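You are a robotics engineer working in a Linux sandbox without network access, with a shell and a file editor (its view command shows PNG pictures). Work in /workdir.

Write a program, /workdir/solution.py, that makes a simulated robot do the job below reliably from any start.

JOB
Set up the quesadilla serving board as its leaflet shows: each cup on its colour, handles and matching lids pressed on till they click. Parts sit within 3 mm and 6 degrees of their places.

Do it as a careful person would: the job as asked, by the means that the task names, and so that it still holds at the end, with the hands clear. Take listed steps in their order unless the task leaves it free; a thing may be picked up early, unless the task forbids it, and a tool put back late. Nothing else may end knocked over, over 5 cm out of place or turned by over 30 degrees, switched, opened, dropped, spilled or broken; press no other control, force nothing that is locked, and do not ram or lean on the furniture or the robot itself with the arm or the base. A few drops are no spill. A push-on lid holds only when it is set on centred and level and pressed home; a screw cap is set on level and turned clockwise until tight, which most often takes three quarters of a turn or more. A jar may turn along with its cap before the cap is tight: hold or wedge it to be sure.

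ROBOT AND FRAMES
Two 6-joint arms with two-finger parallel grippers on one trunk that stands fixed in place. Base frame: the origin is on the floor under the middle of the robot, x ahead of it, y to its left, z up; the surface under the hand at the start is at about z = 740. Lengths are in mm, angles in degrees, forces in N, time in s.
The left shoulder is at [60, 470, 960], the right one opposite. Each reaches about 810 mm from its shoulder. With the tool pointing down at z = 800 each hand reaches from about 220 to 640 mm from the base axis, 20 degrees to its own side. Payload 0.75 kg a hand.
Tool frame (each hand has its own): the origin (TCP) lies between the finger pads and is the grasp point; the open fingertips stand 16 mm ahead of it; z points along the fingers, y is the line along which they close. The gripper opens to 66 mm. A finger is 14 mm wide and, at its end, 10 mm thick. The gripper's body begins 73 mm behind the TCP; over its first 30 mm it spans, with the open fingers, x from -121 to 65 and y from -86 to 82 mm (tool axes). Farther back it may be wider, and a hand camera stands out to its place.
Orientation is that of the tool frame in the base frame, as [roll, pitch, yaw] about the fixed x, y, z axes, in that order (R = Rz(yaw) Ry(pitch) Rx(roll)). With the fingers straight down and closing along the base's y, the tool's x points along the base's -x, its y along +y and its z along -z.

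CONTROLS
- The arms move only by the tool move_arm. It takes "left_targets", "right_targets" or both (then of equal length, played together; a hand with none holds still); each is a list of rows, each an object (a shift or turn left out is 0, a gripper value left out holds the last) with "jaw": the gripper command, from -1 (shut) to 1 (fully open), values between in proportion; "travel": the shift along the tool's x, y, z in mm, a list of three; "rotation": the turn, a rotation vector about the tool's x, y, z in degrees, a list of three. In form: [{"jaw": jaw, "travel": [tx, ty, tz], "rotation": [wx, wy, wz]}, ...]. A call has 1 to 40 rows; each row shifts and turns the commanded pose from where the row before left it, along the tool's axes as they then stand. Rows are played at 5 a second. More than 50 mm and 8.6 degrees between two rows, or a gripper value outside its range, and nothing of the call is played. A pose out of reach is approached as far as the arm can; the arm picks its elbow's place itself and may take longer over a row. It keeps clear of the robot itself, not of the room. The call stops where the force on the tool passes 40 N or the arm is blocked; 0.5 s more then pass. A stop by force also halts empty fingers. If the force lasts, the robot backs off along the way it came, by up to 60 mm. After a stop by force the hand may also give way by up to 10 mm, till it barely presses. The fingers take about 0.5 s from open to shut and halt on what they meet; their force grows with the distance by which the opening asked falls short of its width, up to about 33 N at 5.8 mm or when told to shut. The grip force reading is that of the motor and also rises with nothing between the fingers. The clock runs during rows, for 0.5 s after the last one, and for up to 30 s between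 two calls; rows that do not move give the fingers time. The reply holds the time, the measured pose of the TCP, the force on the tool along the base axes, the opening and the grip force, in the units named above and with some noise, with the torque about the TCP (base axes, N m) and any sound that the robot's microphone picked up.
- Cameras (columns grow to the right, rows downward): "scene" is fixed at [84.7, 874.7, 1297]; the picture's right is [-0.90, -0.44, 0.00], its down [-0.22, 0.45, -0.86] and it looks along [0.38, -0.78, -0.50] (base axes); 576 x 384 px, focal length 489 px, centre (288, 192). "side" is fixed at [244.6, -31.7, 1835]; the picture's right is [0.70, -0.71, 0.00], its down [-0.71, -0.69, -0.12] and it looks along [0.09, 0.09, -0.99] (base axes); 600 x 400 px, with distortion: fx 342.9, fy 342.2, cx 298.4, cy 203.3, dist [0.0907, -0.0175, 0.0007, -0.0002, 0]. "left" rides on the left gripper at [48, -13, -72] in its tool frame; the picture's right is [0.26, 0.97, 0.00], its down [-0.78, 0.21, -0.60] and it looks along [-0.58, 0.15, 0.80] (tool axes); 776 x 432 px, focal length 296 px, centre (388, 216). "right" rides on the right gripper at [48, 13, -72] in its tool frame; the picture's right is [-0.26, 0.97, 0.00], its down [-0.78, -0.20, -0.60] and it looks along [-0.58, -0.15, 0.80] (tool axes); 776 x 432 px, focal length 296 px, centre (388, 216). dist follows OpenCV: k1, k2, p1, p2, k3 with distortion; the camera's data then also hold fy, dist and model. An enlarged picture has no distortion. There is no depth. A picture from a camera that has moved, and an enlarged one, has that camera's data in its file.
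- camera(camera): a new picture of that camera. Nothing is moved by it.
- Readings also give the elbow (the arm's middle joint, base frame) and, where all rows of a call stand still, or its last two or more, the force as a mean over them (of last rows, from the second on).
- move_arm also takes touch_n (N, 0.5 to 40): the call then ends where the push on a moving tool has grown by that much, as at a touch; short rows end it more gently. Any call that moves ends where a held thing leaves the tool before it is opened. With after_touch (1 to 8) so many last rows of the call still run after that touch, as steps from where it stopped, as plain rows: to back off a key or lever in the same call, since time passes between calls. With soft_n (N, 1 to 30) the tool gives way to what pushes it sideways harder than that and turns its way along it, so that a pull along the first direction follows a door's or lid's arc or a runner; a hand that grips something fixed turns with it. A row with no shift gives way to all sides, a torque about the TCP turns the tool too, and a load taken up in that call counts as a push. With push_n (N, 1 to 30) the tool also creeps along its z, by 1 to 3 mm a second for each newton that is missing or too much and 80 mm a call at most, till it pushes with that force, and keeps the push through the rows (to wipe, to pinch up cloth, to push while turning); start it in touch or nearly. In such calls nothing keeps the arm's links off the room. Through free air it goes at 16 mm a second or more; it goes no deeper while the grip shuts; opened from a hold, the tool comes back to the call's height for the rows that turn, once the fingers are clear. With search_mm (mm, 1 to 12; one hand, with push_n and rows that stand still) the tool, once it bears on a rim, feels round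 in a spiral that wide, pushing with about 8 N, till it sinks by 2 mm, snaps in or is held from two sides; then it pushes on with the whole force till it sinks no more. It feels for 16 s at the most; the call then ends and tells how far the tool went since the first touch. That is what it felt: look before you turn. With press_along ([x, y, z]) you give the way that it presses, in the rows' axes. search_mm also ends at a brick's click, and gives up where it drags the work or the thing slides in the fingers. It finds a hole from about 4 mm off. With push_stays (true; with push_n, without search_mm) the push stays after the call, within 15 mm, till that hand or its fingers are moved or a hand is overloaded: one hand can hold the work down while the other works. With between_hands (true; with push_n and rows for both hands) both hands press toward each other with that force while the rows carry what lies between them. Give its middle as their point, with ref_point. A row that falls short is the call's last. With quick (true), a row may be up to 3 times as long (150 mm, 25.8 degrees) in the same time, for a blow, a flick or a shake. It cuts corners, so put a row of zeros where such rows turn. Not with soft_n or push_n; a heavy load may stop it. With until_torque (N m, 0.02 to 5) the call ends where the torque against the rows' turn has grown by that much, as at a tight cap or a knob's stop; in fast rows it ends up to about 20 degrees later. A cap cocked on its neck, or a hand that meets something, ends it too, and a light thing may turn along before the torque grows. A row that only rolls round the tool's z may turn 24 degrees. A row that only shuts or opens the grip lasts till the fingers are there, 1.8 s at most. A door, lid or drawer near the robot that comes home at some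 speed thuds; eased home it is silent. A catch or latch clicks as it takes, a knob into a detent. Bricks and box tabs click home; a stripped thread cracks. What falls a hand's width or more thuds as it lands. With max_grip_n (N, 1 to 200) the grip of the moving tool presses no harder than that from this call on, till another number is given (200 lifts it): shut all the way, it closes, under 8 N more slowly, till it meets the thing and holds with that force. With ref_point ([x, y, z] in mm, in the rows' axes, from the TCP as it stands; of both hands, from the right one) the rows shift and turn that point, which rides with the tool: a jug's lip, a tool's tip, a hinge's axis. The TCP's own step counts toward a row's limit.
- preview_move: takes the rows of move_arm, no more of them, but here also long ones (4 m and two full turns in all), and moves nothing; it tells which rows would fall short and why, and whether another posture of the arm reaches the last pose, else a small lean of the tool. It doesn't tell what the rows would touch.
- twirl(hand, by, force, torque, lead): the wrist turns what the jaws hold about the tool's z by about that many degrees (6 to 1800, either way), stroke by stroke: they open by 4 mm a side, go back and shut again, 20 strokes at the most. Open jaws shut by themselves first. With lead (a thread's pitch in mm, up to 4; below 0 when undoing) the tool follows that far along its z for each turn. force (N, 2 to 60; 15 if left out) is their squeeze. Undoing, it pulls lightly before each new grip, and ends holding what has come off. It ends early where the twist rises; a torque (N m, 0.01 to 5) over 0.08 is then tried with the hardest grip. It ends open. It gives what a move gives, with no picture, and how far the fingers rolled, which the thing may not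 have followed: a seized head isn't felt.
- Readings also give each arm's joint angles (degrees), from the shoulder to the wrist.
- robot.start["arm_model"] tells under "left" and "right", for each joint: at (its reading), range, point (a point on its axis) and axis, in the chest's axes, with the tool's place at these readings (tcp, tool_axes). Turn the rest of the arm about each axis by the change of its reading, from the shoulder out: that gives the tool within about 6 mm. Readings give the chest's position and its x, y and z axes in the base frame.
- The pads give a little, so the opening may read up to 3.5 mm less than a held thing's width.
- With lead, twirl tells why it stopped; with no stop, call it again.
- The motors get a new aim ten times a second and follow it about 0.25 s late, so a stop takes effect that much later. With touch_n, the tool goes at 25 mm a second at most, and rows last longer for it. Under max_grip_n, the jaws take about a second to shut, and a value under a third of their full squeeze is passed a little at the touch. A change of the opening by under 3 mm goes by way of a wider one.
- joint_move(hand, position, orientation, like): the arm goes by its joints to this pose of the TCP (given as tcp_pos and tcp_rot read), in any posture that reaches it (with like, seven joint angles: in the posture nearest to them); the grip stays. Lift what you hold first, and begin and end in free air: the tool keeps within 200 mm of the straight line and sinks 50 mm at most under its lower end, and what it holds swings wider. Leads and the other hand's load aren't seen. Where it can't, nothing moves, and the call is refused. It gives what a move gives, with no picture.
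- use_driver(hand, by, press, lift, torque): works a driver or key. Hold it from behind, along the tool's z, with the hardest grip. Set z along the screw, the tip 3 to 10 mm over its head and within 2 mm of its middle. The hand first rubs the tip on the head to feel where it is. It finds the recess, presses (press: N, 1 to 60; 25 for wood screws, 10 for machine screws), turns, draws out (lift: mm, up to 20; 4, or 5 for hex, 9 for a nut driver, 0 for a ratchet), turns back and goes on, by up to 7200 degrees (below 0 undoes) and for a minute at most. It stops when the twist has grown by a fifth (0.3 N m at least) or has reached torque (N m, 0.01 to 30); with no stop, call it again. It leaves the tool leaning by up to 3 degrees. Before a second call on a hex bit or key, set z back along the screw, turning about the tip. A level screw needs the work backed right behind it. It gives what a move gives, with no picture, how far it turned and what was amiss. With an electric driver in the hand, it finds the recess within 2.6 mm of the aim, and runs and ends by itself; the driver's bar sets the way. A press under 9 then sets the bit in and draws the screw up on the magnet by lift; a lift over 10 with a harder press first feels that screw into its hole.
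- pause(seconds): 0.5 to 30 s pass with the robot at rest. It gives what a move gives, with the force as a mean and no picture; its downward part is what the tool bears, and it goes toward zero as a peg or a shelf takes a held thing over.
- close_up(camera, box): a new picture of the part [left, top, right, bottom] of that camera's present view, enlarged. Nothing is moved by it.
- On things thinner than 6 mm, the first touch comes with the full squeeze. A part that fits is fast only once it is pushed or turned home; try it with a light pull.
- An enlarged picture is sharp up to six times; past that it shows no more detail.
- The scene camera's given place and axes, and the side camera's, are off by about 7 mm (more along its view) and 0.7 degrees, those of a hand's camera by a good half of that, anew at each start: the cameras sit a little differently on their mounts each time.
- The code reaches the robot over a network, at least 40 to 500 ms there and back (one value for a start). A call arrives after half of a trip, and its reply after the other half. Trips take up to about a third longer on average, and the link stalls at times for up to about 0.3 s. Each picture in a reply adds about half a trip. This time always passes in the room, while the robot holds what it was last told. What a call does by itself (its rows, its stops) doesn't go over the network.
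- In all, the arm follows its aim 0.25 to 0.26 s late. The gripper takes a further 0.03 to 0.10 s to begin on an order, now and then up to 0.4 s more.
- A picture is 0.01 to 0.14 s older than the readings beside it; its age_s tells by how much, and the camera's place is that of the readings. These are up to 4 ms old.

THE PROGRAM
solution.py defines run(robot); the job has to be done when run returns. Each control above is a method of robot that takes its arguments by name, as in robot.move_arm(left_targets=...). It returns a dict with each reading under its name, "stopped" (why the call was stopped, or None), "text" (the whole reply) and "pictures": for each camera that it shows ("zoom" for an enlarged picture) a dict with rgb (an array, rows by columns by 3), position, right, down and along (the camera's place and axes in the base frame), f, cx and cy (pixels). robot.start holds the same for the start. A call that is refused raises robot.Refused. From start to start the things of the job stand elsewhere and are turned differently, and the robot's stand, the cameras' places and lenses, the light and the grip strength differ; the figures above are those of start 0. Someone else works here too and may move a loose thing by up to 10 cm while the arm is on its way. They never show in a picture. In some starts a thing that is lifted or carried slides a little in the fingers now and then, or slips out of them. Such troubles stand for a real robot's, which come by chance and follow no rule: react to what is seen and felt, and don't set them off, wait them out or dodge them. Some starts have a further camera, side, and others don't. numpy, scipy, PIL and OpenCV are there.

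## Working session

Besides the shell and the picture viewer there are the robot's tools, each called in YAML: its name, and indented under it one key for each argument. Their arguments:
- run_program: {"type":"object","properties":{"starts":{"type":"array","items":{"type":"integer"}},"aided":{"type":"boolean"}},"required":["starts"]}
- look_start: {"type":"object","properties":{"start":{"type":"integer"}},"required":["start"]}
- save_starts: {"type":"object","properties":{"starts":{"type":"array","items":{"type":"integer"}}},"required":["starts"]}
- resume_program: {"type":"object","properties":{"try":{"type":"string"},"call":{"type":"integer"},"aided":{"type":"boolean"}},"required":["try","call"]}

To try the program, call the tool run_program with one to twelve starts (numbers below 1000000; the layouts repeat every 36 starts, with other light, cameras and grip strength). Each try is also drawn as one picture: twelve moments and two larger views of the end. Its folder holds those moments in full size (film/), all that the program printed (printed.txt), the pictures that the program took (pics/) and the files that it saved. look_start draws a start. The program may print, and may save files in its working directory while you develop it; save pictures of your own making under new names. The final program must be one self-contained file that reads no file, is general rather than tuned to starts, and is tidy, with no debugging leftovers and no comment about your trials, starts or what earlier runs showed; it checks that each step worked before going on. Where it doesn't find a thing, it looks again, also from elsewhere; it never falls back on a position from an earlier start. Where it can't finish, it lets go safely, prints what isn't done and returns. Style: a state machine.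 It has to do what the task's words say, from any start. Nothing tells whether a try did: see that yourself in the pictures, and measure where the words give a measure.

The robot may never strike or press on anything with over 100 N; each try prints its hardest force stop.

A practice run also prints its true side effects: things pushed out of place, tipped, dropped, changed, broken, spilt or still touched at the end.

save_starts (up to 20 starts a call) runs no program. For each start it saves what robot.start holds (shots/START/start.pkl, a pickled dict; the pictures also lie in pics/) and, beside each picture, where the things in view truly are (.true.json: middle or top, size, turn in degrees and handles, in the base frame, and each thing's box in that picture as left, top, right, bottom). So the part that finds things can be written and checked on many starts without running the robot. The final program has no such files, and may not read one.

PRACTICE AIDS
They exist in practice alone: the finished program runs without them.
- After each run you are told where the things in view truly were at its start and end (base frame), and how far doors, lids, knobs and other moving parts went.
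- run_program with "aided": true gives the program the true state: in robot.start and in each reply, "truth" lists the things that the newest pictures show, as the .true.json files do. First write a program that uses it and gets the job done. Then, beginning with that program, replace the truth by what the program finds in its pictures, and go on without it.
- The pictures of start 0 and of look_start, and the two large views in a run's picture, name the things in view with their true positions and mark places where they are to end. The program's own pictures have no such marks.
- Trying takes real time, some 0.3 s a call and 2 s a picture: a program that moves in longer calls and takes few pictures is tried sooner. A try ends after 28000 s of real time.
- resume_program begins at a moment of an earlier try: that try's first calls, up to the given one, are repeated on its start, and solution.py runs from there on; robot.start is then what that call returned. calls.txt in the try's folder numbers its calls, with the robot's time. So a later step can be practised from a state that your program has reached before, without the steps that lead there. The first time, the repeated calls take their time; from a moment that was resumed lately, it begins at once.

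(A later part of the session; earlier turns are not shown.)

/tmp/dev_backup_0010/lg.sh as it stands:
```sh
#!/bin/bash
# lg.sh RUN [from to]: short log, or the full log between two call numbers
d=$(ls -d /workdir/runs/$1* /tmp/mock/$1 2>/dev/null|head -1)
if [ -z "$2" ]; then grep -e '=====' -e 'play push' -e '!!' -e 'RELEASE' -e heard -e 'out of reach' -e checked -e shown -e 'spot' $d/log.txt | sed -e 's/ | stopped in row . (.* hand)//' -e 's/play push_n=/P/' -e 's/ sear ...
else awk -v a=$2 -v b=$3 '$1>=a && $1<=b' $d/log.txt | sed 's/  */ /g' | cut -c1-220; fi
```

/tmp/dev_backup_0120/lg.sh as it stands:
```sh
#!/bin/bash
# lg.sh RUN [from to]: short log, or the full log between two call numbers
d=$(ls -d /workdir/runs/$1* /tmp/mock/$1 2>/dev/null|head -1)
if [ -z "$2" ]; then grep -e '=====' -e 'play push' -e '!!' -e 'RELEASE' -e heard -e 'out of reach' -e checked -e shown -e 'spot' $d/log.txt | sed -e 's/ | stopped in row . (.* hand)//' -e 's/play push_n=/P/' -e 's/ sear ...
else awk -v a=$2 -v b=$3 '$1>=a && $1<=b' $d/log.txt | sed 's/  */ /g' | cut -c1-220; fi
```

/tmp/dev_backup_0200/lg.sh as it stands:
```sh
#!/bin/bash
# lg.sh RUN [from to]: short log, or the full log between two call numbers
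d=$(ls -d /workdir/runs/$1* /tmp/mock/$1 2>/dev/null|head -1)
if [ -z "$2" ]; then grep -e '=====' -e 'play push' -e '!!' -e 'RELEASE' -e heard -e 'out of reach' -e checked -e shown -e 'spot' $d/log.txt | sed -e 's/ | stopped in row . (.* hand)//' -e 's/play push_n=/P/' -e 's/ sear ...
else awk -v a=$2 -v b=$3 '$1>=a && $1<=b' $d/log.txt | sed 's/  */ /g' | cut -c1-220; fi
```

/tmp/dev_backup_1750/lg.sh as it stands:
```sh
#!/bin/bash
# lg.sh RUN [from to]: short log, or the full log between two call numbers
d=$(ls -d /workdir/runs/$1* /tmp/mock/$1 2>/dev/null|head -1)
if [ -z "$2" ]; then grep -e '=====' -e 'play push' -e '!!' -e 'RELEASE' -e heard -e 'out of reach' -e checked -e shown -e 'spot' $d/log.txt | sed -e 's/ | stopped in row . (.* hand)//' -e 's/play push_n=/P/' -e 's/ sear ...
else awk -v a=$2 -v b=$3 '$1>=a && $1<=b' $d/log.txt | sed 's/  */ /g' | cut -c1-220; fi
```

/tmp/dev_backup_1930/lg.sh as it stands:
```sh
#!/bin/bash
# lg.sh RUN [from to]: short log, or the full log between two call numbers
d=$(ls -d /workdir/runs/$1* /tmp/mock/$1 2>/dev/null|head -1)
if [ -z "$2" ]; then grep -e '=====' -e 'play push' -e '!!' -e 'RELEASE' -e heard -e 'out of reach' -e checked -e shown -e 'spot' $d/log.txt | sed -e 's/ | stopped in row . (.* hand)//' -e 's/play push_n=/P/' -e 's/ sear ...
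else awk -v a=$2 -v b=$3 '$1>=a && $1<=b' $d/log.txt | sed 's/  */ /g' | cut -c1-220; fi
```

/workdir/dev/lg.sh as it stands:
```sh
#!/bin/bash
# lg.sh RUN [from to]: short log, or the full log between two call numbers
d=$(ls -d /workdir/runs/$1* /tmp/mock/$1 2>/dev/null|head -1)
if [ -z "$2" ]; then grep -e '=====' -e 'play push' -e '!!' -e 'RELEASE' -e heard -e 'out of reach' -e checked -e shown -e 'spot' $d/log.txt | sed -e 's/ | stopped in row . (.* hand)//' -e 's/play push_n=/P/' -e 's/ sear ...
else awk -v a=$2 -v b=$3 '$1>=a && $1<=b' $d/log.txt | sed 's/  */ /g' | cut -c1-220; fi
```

```bash
cd /workdir/dev; for r in "020_start0 557" "021_start11 539" "022_start36 601" "024_start91 646" "025_start76 628" "025_start77 543"; do set -- $r; echo "== $1"; bash lg.sh $1 | awk -v a=$2 '$1>=a' | grep -v "^[0-9]* P[0-9]\|RELEASE\|shown" | head -5 | cut -c1-150; grep "Not done" /workdir/runs/$1/printed.txt; done
```

```text
== 020_start0
557 !! GRASP: the left arm did not get there: stopped in row 6 (left hand): the held thing left the tool; the commanded pose is now the measured one
567 spot quesadilla 0.71(571,371,169) 0.35(550,376,164) 0.18(316,582,89) 0.17(553,548,78) 0.16(706,120,2) 0.13(623,188,110) 0.13(545,496,87)
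567 ===== quesadilla from [571.7 371.5 741.7] to [-10.5 0.0] left cost 0.5 lean 0 open 25
596 checked quesadilla [ 2.9 0.4 -0.2 0.0 -0.0 1.3] NOT OK TRUE [-3.0 0.5 0.6] yaw 1 tilt 0
596 ===== quesadilla from [407.7 124.5 763.6] to [-10.5 0.0] left cost 2.6 lean 0 open 25
972 Not done: a quesadilla is not in its place.
== 021_start11
539 !! GRASP: the left arm did not get there: stopped in row 6 (left hand): the held thing left the tool; the commanded pose is now the measured one
549 spot quesadilla 0.67(483,313,94) 0.62(484,307,93) 0.47(479,341,103) 0.29(484,264,89) 0.21(474,355,108)
549 ===== quesadilla from [483.6 313.4 741.8] to [-10.5 0.0] left cost 0.4 lean 0 open 25
585 checked quesadilla [ 0.2 -0.7 -0.1 -0.0 -0.0 0.2] ok TRUE [-0.4 0.5 0.1] yaw 0 tilt 0
585 ===== quesadilla from [553.0 139.5 739.7] to [-39.5 0.0] left cost 5.1 lean 16 open 25
743 Not done: a red cup is not in its place.
743 Not done: a red lid is not in its place.
== 022_start36
601 !! SHOW: the left arm did not get there: stopped in row 13 (left hand): the held thing left the tool; the commanded pose is now the measured one
609 spot quesadilla 0.33(560,306,160) 0.21(506,305,23) 0.20(714,14,118) 0.15(523,310,7) 0.15(711,33,133) 0.12(533,380,79) 0.12(684,61,133)
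609 ===== quesadilla from [574.6 406.1 741.7] to [-39.5 0.0] left cost 2.4 lean 0 open 25
645 checked quesadilla [ 1.1 -0.3 -0.4 -0.2 0.0 -0.0] ok TRUE [-2.0 0.5 0.1] yaw 0 tilt 0
645 ===== quesadilla from [629.7 102.3 740.7] to [-97.5 0.0] left cost 13.6 lean 40 open 47
843 Not done: a quesadilla is not in its place.
== 024_start91
646 !! GRASP: the right arm did not get there: stopped in row 6 (right hand): the held thing left the tool; the commanded pose is now the measured one
659 spot quesadilla 0.83(317,156,82) 0.83(317,158,82) 0.47(318,170,86) 0.47(312,131,74) 0.28(376,373,91) 0.27(314,207,101) 0.23(376,396,89)
659 ===== quesadilla from [317.6 156.1 740.9] to [-10.5 0.0] right cost 2.9 lean 32 open 25
698 checked quesadilla [-0.4 0.1 0.0 0.0 0.0 -0.1] ok TRUE [-0.8 0.5 0.1] yaw 0 tilt 0
698 ===== quesadilla from [608.2 199.2 741.9] to [-85.0 -72.0] RELAY left cost 0.9 lean 24 open 25
897 Not done: a divider is not in its place.
897 Not done: a divider is not in its place.
897 Not done: a divider is not in its place.
== 025_start76
628 !! GRASP: the left arm did not get there: stopped in row 6 (left hand): the held thing left the tool; the commanded pose is now the measured one
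638 spot quesadilla 0.83(530,437,1) 0.57(516,436,4) 0.48(545,436,177) 0.23(738,222,121) 0.14(606,550,90) 0.13(501,661,80) 0.10(605,550,94)
638 ===== quesadilla from [530.1 437.1 741.1] to [-10.5 0.0] left cost 2.4 lean 0 open 25
674 checked quesadilla [-0.9 0.4 -0.0 0.0 -0.0 0.1] ok TRUE [-1.4 0.5 0.1] yaw 0 tilt 0
674 ===== quesadilla from [537.0 233.1 740.1] to [-39.5 0.0] left cost 3.4 lean 0 open 25
== 025_start77
543 !! GRASP: the left arm did not get there: stopped in row 6 (left hand): the held thing left the tool; the commanded pose is now the measured one
553 spot quesadilla 0.76(550,392,0) 0.44(537,391,3) 0.17(547,373,149) 0.11(621,506,90) 0.08(534,613,67) 0.06(543,502,105) 0.05(531,550,93)
553 ===== quesadilla from [551.0 392.1 741.5] to [-10.5 0.0] left cost 2.4 lean 0 open 25
591 checked quesadilla [ 0.6 0.5 0.0 0.1 -0.0 0.5] ok TRUE [0.2 1.5 0.1] yaw 0 tilt 0
591 ===== quesadilla from [548.9 287.4 742.3] to [-39.5 0.0] left cost 3.5 lean 0 open 25
```

run_program:
  starts: [61,28,29,30,31,32,33,34]

```text
start 61: the program ran to its end; ended at 1656 s after 835 calls; force stops 0; side effects: none; picture: runs/031_start61/film.png
truly, at the start (base frame, mm): serving board middle [453.0, 72.0, 757.0], turned -87.0 degrees; divider middle [447.0, 395.0, 769.0], turned -90.0 degrees; divider middle [447.0, 365.0, 769.0], turned -90.0 degrees; divider middle [447.0, 335.0, 769.0], turned -90.0 degrees; divider middle [447.0, 305.0, 769.0], turned -90.0 degrees; divider middle [447.0, 275.0, 769.0], turned -90.0 degrees; dip spoon middle [367.0, 385.0, 786.0], turned -90.0 degrees; dip spoon middle [367.0, 335.0, 786.0], turned -90.0 degrees; dip spoon middle [367.0, 285.0, 786.0], turned -90.0 degrees; toasted quesadilla middle [699.0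, 352.0, 766.0], turned 8.0 degrees; toasted quesadilla middle [503.0, 439.0, 766.0], turned -92.0 degrees; toasted quesadilla middle [605.0, 312.0, 770.0], turned -93.0 degrees; toasted quesadilla middle [612.0, 184.0, 766.0], turned 0.0 degrees; salsa cup middle [709.0, -140.0, 757.0], turned 171.0 degrees; sour cream cup middle [625.0, -39.0, 757.0], turned 75.0 degrees; guacamole cup middle [604.0, -296.0, 757.0], turned 12.0 degrees
truly, at the end (base frame, mm): serving board middle [453.0, 72.0, 757.0], turned -87.0 degrees; divider middle [451.0, 97.0, 775.0], turned -87.0 degrees; divider middle [451.0, 126.0, 775.0], turned -87.0 degrees; divider middle [450.0, 155.0, 775.0], turned -87.0 degrees; divider middle [448.0, 185.0, 775.0], turned -87.0 degrees; divider middle [454.0, 69.0, 775.0], turned -87.0 degrees; dip spoon middle [396.0, -36.0, 790.0], turned -86.0 degrees; dip spoon middle [459.0, -33.0, 790.0], turned -86.0 degrees; dip spoon middle [521.0, -29.0, 790.0], turned -88.0 degrees; toasted quesadilla middle [449.0, 169.0, 790.0], turned 93.0 degrees; toasted quesadilla middle [452.0, 84.0, 790.0], turned -87.0 degrees; toasted quesadilla middle [450.0, 112.0, 790.0], turned -87.0 degrees; toasted quesadilla middle [450.0, 141.0, 790.0], turned 93.0 degrees; salsa cup middle [393.0, 17.0, 772.0], turned 130.0 degrees; sour cream cup middle [457.0, 19.0, 772.0], turned 50.0 degrees; guacamole cup middle [519.0, 22.0, 772.0], turned 76.0 degrees
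561 INSERT: the spoon does not go down into its place
590 INSERT: the spoon does not go down into its place
835 835 calls 1510

start 28: the program ran to its end; ended at 1421 s after 762 calls; force stops 0; side effects: none; picture: runs/031_start28/film.png
truly, at the start (base frame, mm): serving board middle [401.0, 72.0, 757.0], turned -93.0 degrees; divider middle [382.0, 395.0, 769.0], turned -87.0 degrees; divider middle [384.0, 365.0, 769.0], turned -87.0 degrees; divider middle [386.0, 335.0, 769.0], turned -87.0 degrees; divider middle [387.0, 305.0, 769.0], turned -87.0 degrees; divider middle [389.0, 275.0, 769.0], turned -87.0 degrees; dip spoon middle [303.0, 380.0, 786.0], turned -87.0 degrees; dip spoon middle [306.0, 330.0, 786.0], turned -87.0 degrees; dip spoon middle [309.0, 280.0, 786.0], turned -87.0 degrees; toasted quesadilla middle [633.0, 197.0, 766.0], turned -44.0 degrees; toasted quesadilla middle [546.0, 360.0, 770.0], turned -92.0 degrees; toasted quesadilla middle [643.0, 334.0, 766.0], turned 11.0 degrees; toasted quesadilla middle [544.0, 292.0, 770.0], turned -92.0 degrees; salsa cup middle [395.0, -209.0, 757.0], turned 179.0 degrees; sour cream cup middle [477.0, -142.0, 757.0], turned 95.0 degrees; guacamole cup middle [476.0, -230.0, 757.0], turned -27.0 degrees
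truly, at the end (base frame, mm): serving board middle [401.0, 72.0, 757.0], turned -93.0 degrees; divider middle [407.0, 184.0, 775.0], turned -93.0 degrees; divider middle [406.0, 155.0, 775.0], turned -93.0 degrees; divider middle [404.0, 126.0, 775.0], turned -93.0 degrees; divider middle [401.0, 68.0, 775.0], turned -94.0 degrees; divider middle [403.0, 97.0, 775.0], turned -93.0 degrees; dip spoon middle [458.0, -36.0, 790.0], turned -94.0 degrees; dip spoon middle [333.0, -30.0, 790.0], turned -93.0 degrees; dip spoon middle [395.0, -33.0, 790.0], turned -95.0 degrees; toasted quesadilla middle [406.0, 170.0, 790.0], turned -94.0 degrees; toasted quesadilla middle [402.0, 83.0, 790.0], turned -94.0 degrees; toasted quesadilla middle [406.0, 140.0, 790.0], turned -94.0 degrees; toasted quesadilla middle [403.0, 112.0, 790.0], turned -94.0 degrees; salsa cup middle [335.0, 23.0, 772.0], turned 143.0 degrees; sour cream cup middle [399.0, 19.0, 772.0], turned 61.0 degrees; guacamole cup middle [461.0, 15.0, 772.0], turned -88.0 degrees
256 GRASP: the right arm did not get there: stopped in row 6 (right hand): the held thing left the tool; the commanded pose is now the measured one
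354 APPROACH: the red lid is not where it was
762 762 calls 1322

start 29: the program ran to its end; ended at 1469 s after 881 calls; force stops 0; side effects: none; picture: runs/031_start29/film.png
truly, at the start (base frame, mm): serving board middle [379.0, -86.0, 757.0], turned -92.0 degrees; divider middle [402.0, 247.0, 769.0], turned -80.0 degrees; divider middle [407.0, 218.0, 769.0], turned -80.0 degrees; divider middle [413.0, 188.0, 769.0], turned -80.0 degrees; divider middle [418.0, 158.0, 769.0], turned -80.0 degrees; divider middle [423.0, 129.0, 769.0], turned -80.0 degrees; dip spoon middle [325.0, 223.0, 786.0], turned -80.0 degrees; dip spoon middle [334.0, 174.0, 786.0], turned -80.0 degrees; dip spoon middle [343.0, 125.0, 786.0], turned -80.0 degrees; toasted quesadilla middle [592.0, 218.0, 770.0], turned -86.0 degrees; toasted quesadilla middle [594.0, 184.0, 770.0], turned -86.0 degrees; toasted quesadilla middle [596.0, 150.0, 770.0], turned -86.0 degrees; toasted quesadilla middle [544.0, -55.0, 766.0], turned -25.0 degrees; salsa cup middle [489.0, -368.0, 757.0], turned 109.0 degrees; sour cream cup middle [541.0, -482.0, 757.0], turned 149.0 degrees; guacamole cup middle [373.0, -385.0, 757.0], turned 30.0 degrees
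truly, at the end (base frame, mm): serving board middle [379.0, -86.0, 757.0], turned -92.0 degrees; divider middle [379.0, -89.0, 775.0], turned -92.0 degrees; divider middle [379.0, -61.0, 775.0], turned 88.0 degrees; divider middle [381.0, -32.0, 775.0], turned 88.0 degrees; divider middle [383.0, -3.0, 775.0], turned -92.0 degrees; divider middle [384.0, 26.0, 775.0], turned -92.0 degrees; dip spoon middle [375.0, -190.0, 790.0], turned -93.0 degrees; dip spoon middle [312.0, -188.0, 790.0], turned -93.0 degrees; dip spoon middle [438.0, -193.0, 790.0], turned -92.0 degrees; toasted quesadilla middle [381.0, -18.0, 790.0], turned -93.0 degrees; toasted quesadilla middle [380.0, -47.0, 790.0], turned 88.0 degrees; toasted quesadilla middle [382.0, 12.0, 790.0], turned -93.0 degrees; toasted quesadilla middle [378.0, -75.0, 790.0], turned -92.0 degrees; salsa cup middle [314.0, -136.0, 772.0], turned 151.0 degrees; sour cream cup middle [377.0, -139.0, 772.0], turned -169.0 degrees; guacamole cup middle [440.0, -142.0, 772.0], turned 43.0 degrees
310 APPROACH: the red cup is not where it was
564 INSERT: the spoon seems to have moved in the fingers
881 881 calls 1343

start 30: the program ran to its end; ended at 1480 s after 818 calls; force stops 0; side effects: none; picture: runs/031_start30/film.png
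truly, at the start (base frame, mm): serving board middle [397.0, -1.0, 757.0], turned -86.0 degrees; divider middle [369.0, 334.0, 769.0], turned -81.0 degrees; divider middle [374.0, 305.0, 769.0], turned -81.0 degrees; divider middle [378.0, 275.0, 769.0], turned -81.0 degrees; divider middle [383.0, 245.0, 769.0], turned -81.0 degrees; divider middle [388.0, 216.0, 769.0], turned -81.0 degrees; dip spoon middle [291.0, 311.0, 786.0], turned -81.0 degrees; dip spoon middle [300.0, 262.0, 786.0], turned -81.0 degrees; dip spoon middle [308.0, 213.0, 786.0], turned -81.0 degrees; toasted quesadilla middle [555.0, 334.0, 770.0], turned -83.0 degrees; toasted quesadilla middle [558.0, 301.0, 770.0], turned -83.0 degrees; toasted quesadilla middle [562.0, 267.0, 770.0], turned -83.0 degrees; toasted quesadilla middle [656.0, 309.0, 766.0], turned -158.0 degrees; salsa cup middle [610.0, -180.0, 757.0], turned 143.0 degrees; sour cream cup middle [508.0, -235.0, 757.0], turned -134.0 degrees; guacamole cup middle [491.0, -379.0, 757.0], turned -123.0 degrees
truly, at the end (base frame, mm): serving board middle [397.0, -1.0, 757.0], turned -86.0 degrees; divider middle [397.0, -6.0, 775.0], turned 94.0 degrees; divider middle [394.0, 52.0, 775.0], turned -86.0 degrees; divider middle [393.0, 81.0, 775.0], turned -86.0 degrees; divider middle [391.0, 111.0, 775.0], turned -86.0 degrees; divider middle [396.0, 23.0, 775.0], turned -86.0 degrees; dip spoon middle [467.0, -102.0, 790.0], turned -87.0 degrees; dip spoon middle [341.0, -110.0, 790.0], turned -86.0 degrees; dip spoon middle [404.0, -106.0, 790.0], turned -86.0 degrees; toasted quesadilla middle [396.0, 10.0, 790.0], turned 94.0 degrees; toasted quesadilla middle [395.0, 39.0, 790.0], turned -86.0 degrees; toasted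 quesadilla middle [391.0, 67.0, 790.0], turned -86.0 degrees; toasted quesadilla middle [391.0, 95.0, 790.0], turned -87.0 degrees; salsa cup middle [337.0, -58.0, 772.0], turned 132.0 degrees; sour cream cup middle [401.0, -54.0, 772.0], turned -115.0 degrees; guacamole cup middle [464.0, -50.0, 772.0], turned -43.0 degrees
92 ALIGN: the handle seems to have moved in the fingers
113 INSERT: the handle did not click
586 GRASP: the hand does not get to the quesadilla
598 GRASP: the hand does not get to the quesadilla
626 ALIGN: the quesadilla seems to have moved in the fingers
818 818 calls 1351

start 31: the program ran to its end; ended at 1408 s after 832 calls; force stops 0; side effects: none; picture: runs/031_start31/film.png
truly, at the start (base frame, mm): serving board middle [393.0, 26.0, 757.0], turned -90.0 degrees; divider middle [390.0, 355.0, 769.0], turned -97.0 degrees; divider middle [386.0, 325.0, 769.0], turned -97.0 degrees; divider middle [382.0, 296.0, 769.0], turned -97.0 degrees; divider middle [379.0, 266.0, 769.0], turned -97.0 degrees; divider middle [375.0, 236.0, 769.0], turned -97.0 degrees; dip spoon middle [310.0, 356.0, 786.0], turned -97.0 degrees; dip spoon middle [303.0, 306.0, 786.0], turned -97.0 degrees; dip spoon middle [297.0, 256.0, 786.0], turned -97.0 degrees; toasted quesadilla middle [562.0, 343.0, 770.0], turned -74.0 degrees; toasted quesadilla middle [571.0, 310.0, 770.0], turned -74.0 degrees; toasted quesadilla middle [554.0, 26.0, 766.0], turned 33.0 degrees; toasted quesadilla middle [645.0, 129.0, 766.0], turned 5.0 degrees; salsa cup middle [478.0, -369.0, 757.0], turned -164.0 degrees; sour cream cup middle [607.0, -241.0, 757.0], turned 114.0 degrees; guacamole cup middle [364.0, -204.0, 757.0], turned -24.0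 degrees
truly, at the end (base frame, mm): serving board middle [392.0, 26.0, 757.0], turned -91.0 degrees; divider middle [394.0, 138.0, 775.0], turned -91.0 degrees; divider middle [392.0, 51.0, 775.0], turned -90.0 degrees; divider middle [394.0, 80.0, 775.0], turned -91.0 degrees; divider middle [394.0, 109.0, 775.0], turned -91.0 degrees; divider middle [393.0, 22.0, 775.0], turned -91.0 degrees; dip spoon middle [455.0, -79.0, 790.0], turned -90.0 degrees; dip spoon middle [392.0, -78.0, 790.0], turned -90.0 degrees; dip spoon middle [329.0, -78.0, 790.0], turned -90.0 degrees; toasted quesadilla middle [394.0, 36.0, 790.0], turned 89.0 degrees; toasted quesadilla middle [391.0, 66.0, 790.0], turned -90.0 degrees; toasted quesadilla middle [393.0, 124.0, 790.0], turned 90.0 degrees; toasted quesadilla middle [393.0, 95.0, 790.0], turned 90.0 degrees; salsa cup middle [329.0, -26.0, 772.0], turned -125.0 degrees; sour cream cup middle [393.0, -27.0, 772.0], turned -139.0 degrees; guacamole cup middle [456.0, -27.0, 772.0], turned 53.0 degrees
251 ALIGN: the right arm did not get there: stopped in row 8 (right hand): the held thing left the tool; the commanded pose is now the measured one
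407 APPROACH: the green lid is not where it was
507 INSERT: the spoon seems to have moved in the fingers
588 GRASP: the hand does not get to the quesadilla
832 832 calls 1364

start 32: the program ran to its end; ended at 1707 s after 790 calls; force stops 0; side effects: none; picture: runs/031_start32/film.png
truly, at the start (base frame, mm): serving board middle [397.0, 22.0, 757.0], turned -90.0 degrees; divider middle [416.0, 331.0, 769.0], turned -91.0 degrees; divider middle [415.0, 301.0, 769.0], turned -91.0 degrees; divider middle [414.0, 271.0, 769.0], turned -91.0 degrees; divider middle [414.0, 241.0, 769.0], turned -91.0 degrees; divider middle [413.0, 211.0, 769.0], turned -91.0 degrees; dip spoon middle [335.0, 322.0, 786.0], turned -91.0 degrees; dip spoon middle [334.0, 272.0, 786.0], turned -91.0 degrees; dip spoon middle [333.0, 222.0, 786.0], turned -91.0 degrees; toasted quesadilla middle [556.0, 360.0, 770.0], turned -92.0 degrees; toasted quesadilla middle [555.0, 326.0, 770.0], turned -92.0 degrees; toasted quesadilla middle [554.0, 292.0, 770.0], turned -92.0 degrees; toasted quesadilla middle [577.0, 157.0, 766.0], turned 159.0 degrees; salsa cup middle [456.0, -277.0, 757.0], turned -170.0 degrees; sour cream cup middle [552.0, -416.0, 757.0], turned -159.0 degrees; guacamole cup middle [477.0, -199.0, 757.0], turned 71.0 degrees
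truly, at the end (base frame, mm): serving board middle [397.0, 21.0, 757.0], turned -90.0 degrees; divider middle [397.0, 45.0, 775.0], turned -90.0 degrees; divider middle [398.0, 74.0, 775.0], turned -90.0 degrees; divider middle [398.0, 103.0, 775.0], turned -90.0 degrees; divider middle [397.0, 17.0, 775.0], turned -90.0 degrees; divider middle [397.0, 132.0, 775.0], turned -90.0 degrees; dip spoon middle [460.0, -84.0, 790.0], turned -90.0 degrees; dip spoon middle [397.0, -84.0, 790.0], turned -91.0 degrees; dip spoon middle [334.0, -84.0, 790.0], turned -90.0 degrees; toasted quesadilla middle [396.0, 60.0, 790.0], turned -90.0 degrees; toasted quesadilla middle [396.0, 90.0, 790.0], turned -90.0 degrees; toasted quesadilla middle [396.0, 32.0, 790.0], turned -90.0 degrees; toasted quesadilla middle [396.0, 119.0, 790.0], turned -90.0 degrees; salsa cup middle [335.0, -32.0, 772.0], turned -141.0 degrees; sour cream cup middle [397.0, -32.0, 772.0], turned -115.0 degrees; guacamole cup middle [460.0, -32.0, 772.0], turned 39.0 degrees
439 ALIGN: the spoon seems to have moved in the fingers
497 INSERT: the spoon seems to have moved in the fingers
555 ALIGN: the spoon seems to have moved in the fingers
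790 790 calls 1530

start 33: the program ran to its end; ended at 1629 s after 908 calls; force stops 0; side effects: none; picture: runs/031_start33/film.png
truly, at the start (base frame, mm): serving board middle [386.0, -25.0, 757.0], turned -89.0 degrees; divider middle [386.0, 289.0, 769.0], turned -88.0 degrees; divider middle [387.0, 259.0, 769.0], turned -88.0 degrees; divider middle [387.0, 229.0, 769.0], turned -88.0 degrees; divider middle [388.0, 199.0, 769.0], turned -88.0 degrees; divider middle [389.0, 169.0, 769.0], turned -88.0 degrees; dip spoon middle [306.0, 276.0, 786.0], turned -88.0 degrees; dip spoon middle [307.0, 226.0, 786.0], turned -88.0 degrees; dip spoon middle [309.0, 176.0, 786.0], turned -88.0 degrees; toasted quesadilla middle [564.0, 302.0, 770.0], turned -90.0 degrees; toasted quesadilla middle [538.0, 76.0, 766.0], turned 0.0 degrees; toasted quesadilla middle [620.0, 83.0, 766.0], turned -24.0 degrees; toasted quesadilla middle [564.0, 200.0, 770.0], turned -90.0 degrees; salsa cup middle [396.0, -300.0, 757.0], turned 110.0 degrees; sour cream cup middle [482.0, -295.0, 757.0], turned 148.0 degrees; guacamole cup middle [287.0, -470.0, 757.0], turned 154.0 degrees
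truly, at the end (base frame, mm): serving board middle [386.0, -25.0, 757.0], turned -89.0 degrees; divider middle [386.0, -30.0, 775.0], turned 91.0 degrees; divider middle [386.0, 29.0, 775.0], turned -89.0 degrees; divider middle [386.0, 58.0, 775.0], turned 91.0 degrees; divider middle [386.0, 0.0, 775.0], turned -89.0 degrees; divider middle [385.0, 86.0, 775.0], turned -89.0 degrees; dip spoon middle [389.0, -131.0, 790.0], turned -88.0 degrees; dip spoon middle [326.0, -131.0, 790.0], turned -89.0 degrees; dip spoon middle [452.0, -130.0, 790.0], turned -90.0 degrees; toasted quesadilla middle [386.0, -14.0, 790.0], turned -89.0 degrees; toasted quesadilla middle [385.0, 44.0, 790.0], turned 91.0 degrees; toasted quesadilla middle [386.0, 73.0, 790.0], turned 91.0 degrees; toasted quesadilla middle [386.0, 15.0, 790.0], turned -89.0 degrees; salsa cup middle [325.0, -79.0, 772.0], turned 143.0 degrees; sour cream cup middle [388.0, -78.0, 772.0], turned 149.0 degrees; guacamole cup middle [450.0, -77.0, 772.0], turned -84.0 degrees
113 ALIGN: the board is not where it was
131 ALIGN: the board is not where it was
149 ALIGN: the board is not where it was
198 INSERT: the handle did not click
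328 INSERT: the divider does not go down into its place
353 INSERT: the divider does not go down into its place
674 INSERT: the spoon seems to have moved in the fingers
908 908 calls 1542

start 34: the program ran to its end; ended at 1421 s after 790 calls; force stops 0; side effects: none; picture: runs/031_start34/film.png
truly, at the start (base frame, mm): serving board middle [380.0, 13.0, 757.0], turned -86.0 degrees; divider middle [380.0, 331.0, 769.0], turned -94.0 degrees; divider middle [378.0, 301.0, 769.0], turned -94.0 degrees; divider middle [376.0, 271.0, 769.0], turned -94.0 degrees; divider middle [374.0, 241.0, 769.0], turned -94.0 degrees; divider middle [372.0, 212.0, 769.0], turned -94.0 degrees; dip spoon middle [300.0, 327.0, 786.0], turned -94.0 degrees; dip spoon middle [296.0, 277.0, 786.0], turned -94.0 degrees; dip spoon middle [293.0, 227.0, 786.0], turned -94.0 degrees; toasted quesadilla middle [468.0, 321.0, 766.0], turned 174.0 degrees; toasted quesadilla middle [550.0, 302.0, 770.0], turned -90.0 degrees; toasted quesadilla middle [550.0, 268.0, 770.0], turned -90.0 degrees; toasted quesadilla middle [652.0, 204.0, 766.0], turned -8.0 degrees; salsa cup middle [466.0, -222.0, 757.0], turned -92.0 degrees; sour cream cup middle [445.0, -300.0, 757.0], turned 107.0 degrees; guacamole cup middle [351.0, -205.0, 757.0], turned -6.0 degrees
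truly, at the end (base frame, mm): serving board middle [380.0, 13.0, 757.0], turned -86.0 degrees; divider middle [372.0, 125.0, 775.0], turned -86.0 degrees; divider middle [379.0, 38.0, 775.0], turned -86.0 degrees; divider middle [376.0, 67.0, 775.0], turned -86.0 degrees; divider middle [374.0, 96.0, 775.0], turned -86.0 degrees; divider middle [381.0, 9.0, 775.0], turned -86.0 degrees; dip spoon middle [451.0, -87.0, 790.0], turned -85.0 degrees; dip spoon middle [387.0, -92.0, 790.0], turned -87.0 degrees; dip spoon middle [325.0, -97.0, 790.0], turned -86.0 degrees; toasted quesadilla middle [380.0, 25.0, 790.0], turned -86.0 degrees; toasted quesadilla middle [376.0, 52.0, 790.0], turned -85.0 degrees; toasted quesadilla middle [375.0, 81.0, 790.0], turned -86.0 degrees; toasted quesadilla middle [372.0, 110.0, 790.0], turned 94.0 degrees; salsa cup middle [321.0, -44.0, 772.0], turned -57.0 degrees; sour cream cup middle [385.0, -40.0, 772.0], turned 36.0 degrees; guacamole cup middle [447.0, -35.0, 772.0], turned 74.0 degrees
429 INSERT: the spoon does not go down into its place
478 ALIGN: the spoon seems to have moved in the fingers
537 INSERT: the spoon seems to have moved in the fingers
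591 ALIGN: the spoon seems to have moved in the fingers
790 790 calls 1366
```

```bash
cd /workdir/runs/031_start61; ls . film; tail -3 printed.txt | cut -c1-300; cd /workdir/dev; bash lg.sh 031_start61 | sed -n 11,24p; bash lg.sh 031_start33 | sed -n 11,40p
```

```text
.:
calls.txt
dbg
film
film.png
log.txt
pics
printed.txt
rec.pkl
snaps.pkl
solution.py

film:
00_0s.png
01_44s.png
02_104s.png
03_177s.png
04_263s.png
05_407s.png
06_566s.png
07_869s.png
08_1017s.png
09_1191s.png
10_1469s.png
11_1656s.png
561 INSERT: the spoon does not go down into its place
590 INSERT: the spoon does not go down into its place
835 835 calls 1510
74 -- RELEASE height 0.8 off [-0.4 0.1]
79 checked handle [-0.4 0.0 0.1 0.0 0.0 0.1] - 
79 ===== handle from [382.2 105.4 764.3] to [143.0 0.0] right cost 2.0 lean 32 open 32
103 P14s3.0 [460.5 -75.4 804.9] op 13.1 F [-3.9 -4.0 3.6] went [-1.6, -3.5, -10.8] | heard: snap: sank
103 -- RELEASE height 0.0 off [ 1.1 -0.7]
108 checked handle [ 0.3 -0.2 0.1 0.0 -0.0 0.3] ok 
108 ===== handle from [632.1 47.5 740.1] to [-85.0 -72.0] RELAY right cost 21.6 lean 48 open 32
127 -- RELEASE height 1.3 off [ 0.5 -0.0]
132 checked handle [ 0.4 -0.1 0.3 -0.0 -0.0 -0.0] - 
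132 ===== handle from [379.5 149.6 764.3] to [-143.0 0.0] left cost 0.0 lean 0 open 32
153 P14s3.0 [452.0 211.1 805.8] op 12.8 F [-2.6 1.6 4.2] went [-2.7, 1.3, -10.5] | heard: snap: sank
153 -- RELEASE height -0.3 off [ 1.0 -0.4]
158 checked handle [-0.1 -0.0 0.1 -0.0 -0.0 0.6] ok 
158 ===== divider from [450.4 272.5 746.0] to [4.0 0.0] left cost 0.2 lean 8 open 18
69 -- RELEASE height 1.2 off [ 0.1 -0.1]
74 checked handle [-0.8 -0.0 -0.4 0.0 0.0 0.0] - 
74 ===== handle from [314.8 15.4 763.5] to [143.0 0.0] right cost 0.1 lean 8 open 32
94 P14s3.0 [ 394.1 -164.8 806.0] op 12.9 F [-2.7 -1.5 0.2] went [-0.3, -0.3, -0.4] | heard: snap: sank
94 -- RELEASE height 0.0 off [ 0.3 -0.1]
99 checked handle [ 0.1 -0.1 -0.1 -0.0 -0.0 -0.0] ok 
99 ===== handle from [592.5 -32.5 738.7] to [-85.0 -72.0] RELAY right cost 6.6 lean 40 open 39
113 !! ALIGN: the board is not where it was
123 shown handle [-1.4 -0.0 0.6 -0.2 -1.0 -0.1]
129 spot board 0.44(387,-22,-88) 0.44(387,-22,-88) 0.43(387,-22,-88) 0.17(368,-22,-90) 0.16(407,-21,-87) 0.10(456,-22,-91)
131 !! ALIGN: the board is not where it was
141 shown handle [-1.0 -0.1 -1.5 0.0 1.5 -0.0]
147 spot board 0.44(387,-22,-88) 0.43(387,-22,-88) 0.13(412,-21,-88) 0.12(431,-22,-90) 0.10(466,-22,-91)
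149 !! ALIGN: the board is not where it was
159 shown handle [-1.1 -0.0 -1.4 0.0 1.5 -0.0]
165 spot board 0.44(387,-22,-88) 0.44(387,-22,-88) 0.44(387,-22,-88) 0.17(367,-22,-90) 0.14(412,-21,-88) 0.08(460,-20,-88)
172 -- RELEASE height 0.5 off [ 0.5 -0.5]
177 checked handle [-0.0 -0.1 -0.1 -0.0 -0.0 0.0] - 
177 ===== handle from [314.0 61.1 763.7] to [-143.0 0.0] left cost 0.0 lean 0 open 32
198 P14s5.0 [397.6 116.0 804.9] op 12.7 F [ 0.7 -0.5 2.9] went [8.9, -2.3, -10.3]: sank
198 !! INSERT: the handle did not click
210 shown handle [ 1.6 0.0 0.9 -0.1 -1.8 -0.2]
220 P14s5.0 [386.3 120.7 804.9] op 12.7 F [-2.1 2.2 -2.2] went [0.0, 0.6, -0.8] | heard: snap: sank
220 -- RELEASE height -0.1 off [ 0.4 -0.0]
225 checked handle [ 0.5 -0.0 -0.2 -0.0 0.0 -0.1] ok 
225 ===== divider from [383.3 292.4 745.3] to [4.0 0.0] left cost 1.3 lean 16 open 18
247 P3 [382.5 -27.5 795.0] op 4.8 F [-4.5 6.4 10.5] 
247 -- RELEASE height -1.0 off [ 0.8 -0.5]
252 checked divider [-0.7 0.1 0.1 -0.0 -0.0 -0.1] ok 
252 ===== divider from [385.9 201.9 745.1] to [-25.0 0.0] left cost 0.4 lean 8 open 18
```

View /workdir/runs/031_start61/film.png

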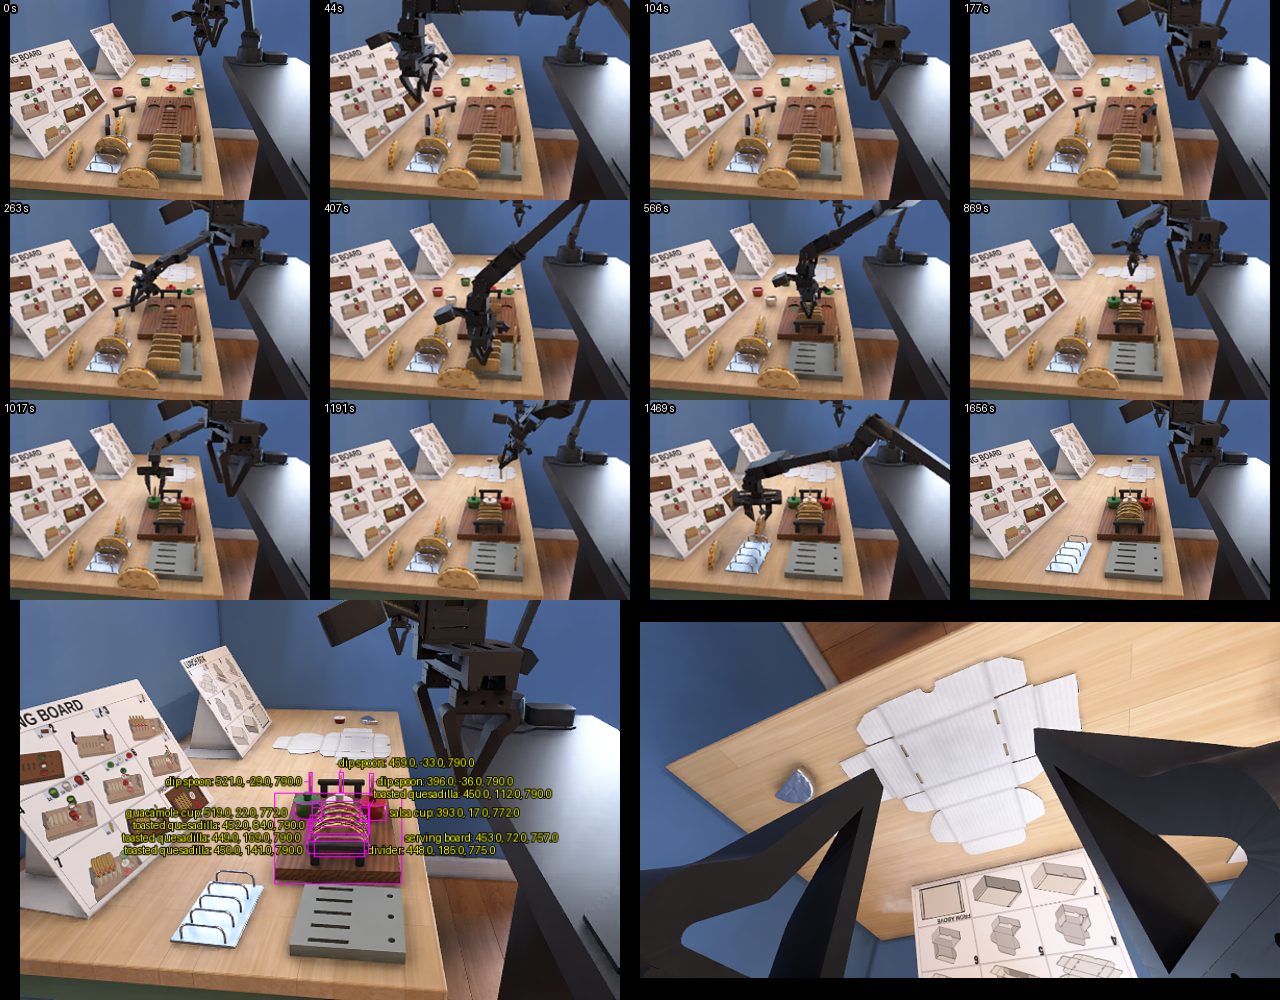

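```bash
cd /workdir/dev; bash lg.sh 031_start33 108 172 | grep "fit.*board"; grep "fit.*board" /workdir/runs/031_start33/log.txt | awk '{print $6}' | tr '\n' ' '; cat mo.py
```

```text
113 fit 29 board sup 0.31 seen 35 share 0.07 d [-14.3 1.2 0.1 0.0 0.2 0.3] at [387.8 -8.1 764.1]
113 fit 30 board sup 0.32 seen 36 share 0.07 d [-15.2 1.7 -0.1 0.0 0.0 0.5] at [388.3 -7.2 763.9]
131 fit 38 board sup 0.26 seen 41 share 0.08 d [-14.2 0.5 0.0 0.0 0.2 0.5] at [388.0 -8.0 764.0]
131 fit 39 board sup 0.29 seen 42 share 0.08 d [-15.2 0.5 -0.2 -0.0 0.0 0.5] at [388.0 -6.9 763.8]
149 fit 47 board sup 0.27 seen 40 share 0.08 d [-13.4 0.7 0.1 0.0 0.1 0.5] at [387.9 -8.9 764.1]
149 fit 48 board sup 0.30 seen 41 share 0.08 d [-14.3 1.1 -0.1 -0.0 0.0 0.7] at [388.2 -8.1 763.9]
167 fit 56 board sup 0.87 seen 68 share 0.14 d [ 0.0 -0.5 0.1 0.0 -0.0 -0.2] at [387.4 -22.2 764.1]
169 fit 59 board sup 0.84 seen 133 share 0.28 d [ 0.3 -0.0 0.2 0.0 0.0 -0.0] at [387.4 -22.4 764.2]
0.82 0.89 0.79 0.79 0.86 0.73 0.76 0.76 0.31 0.32 0.26 0.29 0.27 0.30 0.87 0.84 0.84 0.75 0.76 0.88 0.97 0.88 0.98 0.86 0.76 0.81 0.76 0.75 0.75 0.73 0.70 0.68 0.61 0.67 0.67 0.62 0.65 0.71 0.62 0.64 0.64 0.67 0.60 0.64 0.54 0.43 0.65 0.57 0.65 0.61 0.58 0.64 0.73 0.61 0.59 0.69 0.57 0.70 0.67 0.69 0.67 0.64 0.58 0.67 0.63 0.56 0.59 0.50 0.50 0.48 0.47 0.59 0.52 0.53 0.75 0.77 0.72 0.79 0.79 0.79 0.79 0.78 0.78 0.80 0.66 0.62 0.60 0.66 0.65 0.67 0.64 0.57 0.64 0.62 0.68 0.68 0.62 0.64 0.64 0.61 0.57 0.63 0.61 0.59 0.59 0.67 0.65 0.69 0.63 0.67 0.60 0.68 0.63 0.64 import sys,cv2,dbg
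d=sys.argv[1]; ids=[int(x) for x in sys.argv[2].split(',')]; cols=int(sys.argv[3]) if len(sys.argv)>3 else 2; s=float(sys.argv[4]) if len(sys.argv)>4 else 1
dbg.grid([cv2.imread(f'{d}/dbg/{i:03d}.jpg') for i in ids],cols,s=s)
```

```bash
cd /workdir/dev; python mo.py /workdir/runs/031_start33 29,47,56,59 2 0.9; bash lg.sh 031_start33 99 131 | grep -v "^[0-9]* play"
```

```text
99 fit 22 board sup 0.76 seen 210 share 0.43 d [ 0.4 -0.2 -0.4 -0.0 0.0 -0.0] at [387.0 -22.4 763.6]
99 fit 23 handle sup 0.88 seen 106 share 0.87 d [ 0.1 -0.1 -0.1 -0.0 -0.0 -0.0] at [ 390.9 -165.5 763.4]
99 fit 24 handle sup 0.89 seen 107 share 0.89 d [ 0.9 -0.2 -1.1 -0.0 -0.0 0.0] at [ 391.7 -165.5 762.5]
99 checked handle [ 0.1 -0.1 -0.1 -0.0 -0.0 -0.0] ok 
99 ===== handle from [592.5 -32.5 738.7] to [-85.0 -72.0] RELAY right cost 6.6 lean 40 open 39
100 move r 1 [ 388.4 -163.0 874.1] err [0.7 2.4 2.9] 0.5 Fz -2.7 op 65.9 
102 move r 9 [558.6 -42.5 839.1] err [-0.4 1.4 -0.7] 0.2 Fz 1.8 op 65.9 
103 fit 25 handle sup 0.92 seen 103 share 0.78 d [ 0.8 -0.1 -0.5 0.0 0.0 0.0] at [593.3 -32.6 739.5]
104 move r 3 [579.1 -36.7 809.3] err [ 0.1 0.4 -1.7] 0.3 Fz 1.3 op 65.9 
105 fit 26 handle sup 0.92 seen 103 share 0.84 d [ 0.1 0.1 -0.1 0.0 -0.0 -0.0] at [593.4 -32.5 739.9]
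105 -- GRASP
106 move r 3 [585.3 -34.8 800.1] err [ 0.2 1.7 -0.4] 0.2 Fz 2.2 op 38.7 
107 move r 4 [590.3 -33.4 786.9] err [-0.6 -2.2 0.0] 0.5 Fz 2.3 op 38.7 
108 move r 3 [590.3 -33.4 781.9] err [ 0.7 -1.3 -0.5] 0.4 Fz 2.1 op 38.7 
110 move r 3 [591.9 -33.9 791.7] err [ 0.5 -0.4 -0.3] 0.5 Fz -3.0 op 12.9 
111 move r 5 [591.9 -33.9 828.7] err [-0.7 -1.2 -0.2] 0.2 Fz -3.3 op 12.9 
111 -- ALIGN
112 move r 23 [313.8 59.0 879.8] err [1.1 1.0 1.6] 0.4 Fz 1.4 op 12.9 
113 fit 27 handle sup 0.62 seen 73 share 0.71 d [-0.9 0.2 2.2 0.3 0.9 -0.0] at [314.6 60.9 839.5]
113 fit 28 handle sup 0.59 seen 75 share 0.72 d [-0.7 0.2 4.3 0.0 -1.3 -0.0] at [314.5 61.1 841.6]
113 fit 29 board sup 0.31 seen 35 share 0.07 d [-14.3 1.2 0.1 0.0 0.2 0.3] at [387.8 -8.1 764.1]
113 fit 30 board sup 0.32 seen 36 share 0.07 d [-15.2 1.7 -0.1 0.0 0.0 0.5] at [388.3 -7.2 763.9]
113 !! ALIGN: the board is not where it was
113 -- RECOVER
114 -- SHOW
115 move r 1 [314.8 60.0 890.3] err [-0.6 -1.2 -0.5] 0.5 Fz -3.8 op 12.9 
117 move r 24 [418.4 -90.0 924.5] err [ 0.9 1.5 -1.6] 0.4 Fz -0.3 op 12.9 
119 move l 1 [ 337.6 503.6 1034.1] err [-1.6 0.6 3.5] 0.7 Fz 0.0 op 65.6 
121 move l 25 [433.8 109.8 929.6] err [0.9 1.6 1.1] 0.4 Fz 1.5 op 65.6 
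123 move l 25 [ 340.0 500.0 1030.0] err [-1.8 0.3 0.8] 0.4 Fz -4.0 op 65.6 
123 fingers sup 0.73 seen 107 [ 0.6 -0.0 -0.8 0.0 0.2 0.0]
123 fit 31 handle sup 0.70 seen 222 share 0.81 d [-1.4 0.2 0.6 0.2 -1.0 -0.1] at [419.5 -88.1 881.9]
123 fit 32 handle sup 0.70 seen 222 share 0.81 d [-9.5 0.2 2.5 0.2 13.9 -0.2] at [419.6 -88.0 882.0]
123 fit 33 handle sup 0.69 seen 222 share 0.81 d [ 7.0 0.2 0.8 0.2 -16.0 -0.1] at [419.5 -88.1 881.9]
123 fit 34 handle sup 0.20 seen 234 share 0.81 d [-6.6 0.2 -4.1 0.0 10.7 -0.1] at [433.8 -88.1 877.9]
123 fit 35 handle sup 0.19 seen 184 share 0.72 d [ 7.6 0.2 6.4 0.0 -10.1 -0.1] at [414.8 -88.1 888.4]
123 shown handle [-1.4 -0.0 0.6 -0.2 -1.0 -0.1]
123 -- SEARCH
124 move r 1 [419.9 -87.6 923.2] err [0.9 0.5 2.3] 0.4 Fz -0.6 op 12.8 
126 move r 12 [373.6 -36.2 989.2] err [-0.0 -0.1 -0.8] 0.2 Fz -4.1 op 12.8 
128 move r 21 [395.2 -43.8 988.9] err [0.2 0.4 0.9] 0.4 Fz 2.3 op 12.8 
129 spot board 0.44(387,-22,-88) 0.44(387,-22,-88) 0.43(387,-22,-88) 0.17(368,-22,-90) 0.16(407,-21,-87) 0.10(456,-22,-91)
129 -- ALIGN
130 move r 14 [313.5 61.5 877.0] err [ 1.1 -0.6 0.0] 0.5 Fz 2.1 op 12.8 
131 fit 36 handle sup 0.61 seen 75 share 0.71 d [ 0.7 0.1 1.3 -0.0 -1.3 -0.1] at [314.9 60.8 837.5]
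131 fit 37 handle sup 0.62 seen 76 share 0.72 d [ 0.6 0.1 1.6 -0.0 -1.7 -0.1] at [315.0 60.7 837.8]
131 fit 38 board sup 0.26 seen 41 share 0.08 d [-14.2 0.5 0.0 0.0 0.2 0.5] at [388.0 -8.0 764.0]
131 fit 39 board sup 0.29 seen 42 share 0.08 d [-15.2 0.5 -0.2 -0.0 0.0 0.5] at [388.0 -6.9 763.8]
131 !! ALIGN: the board is not where it was
131 -- RECOVER
```

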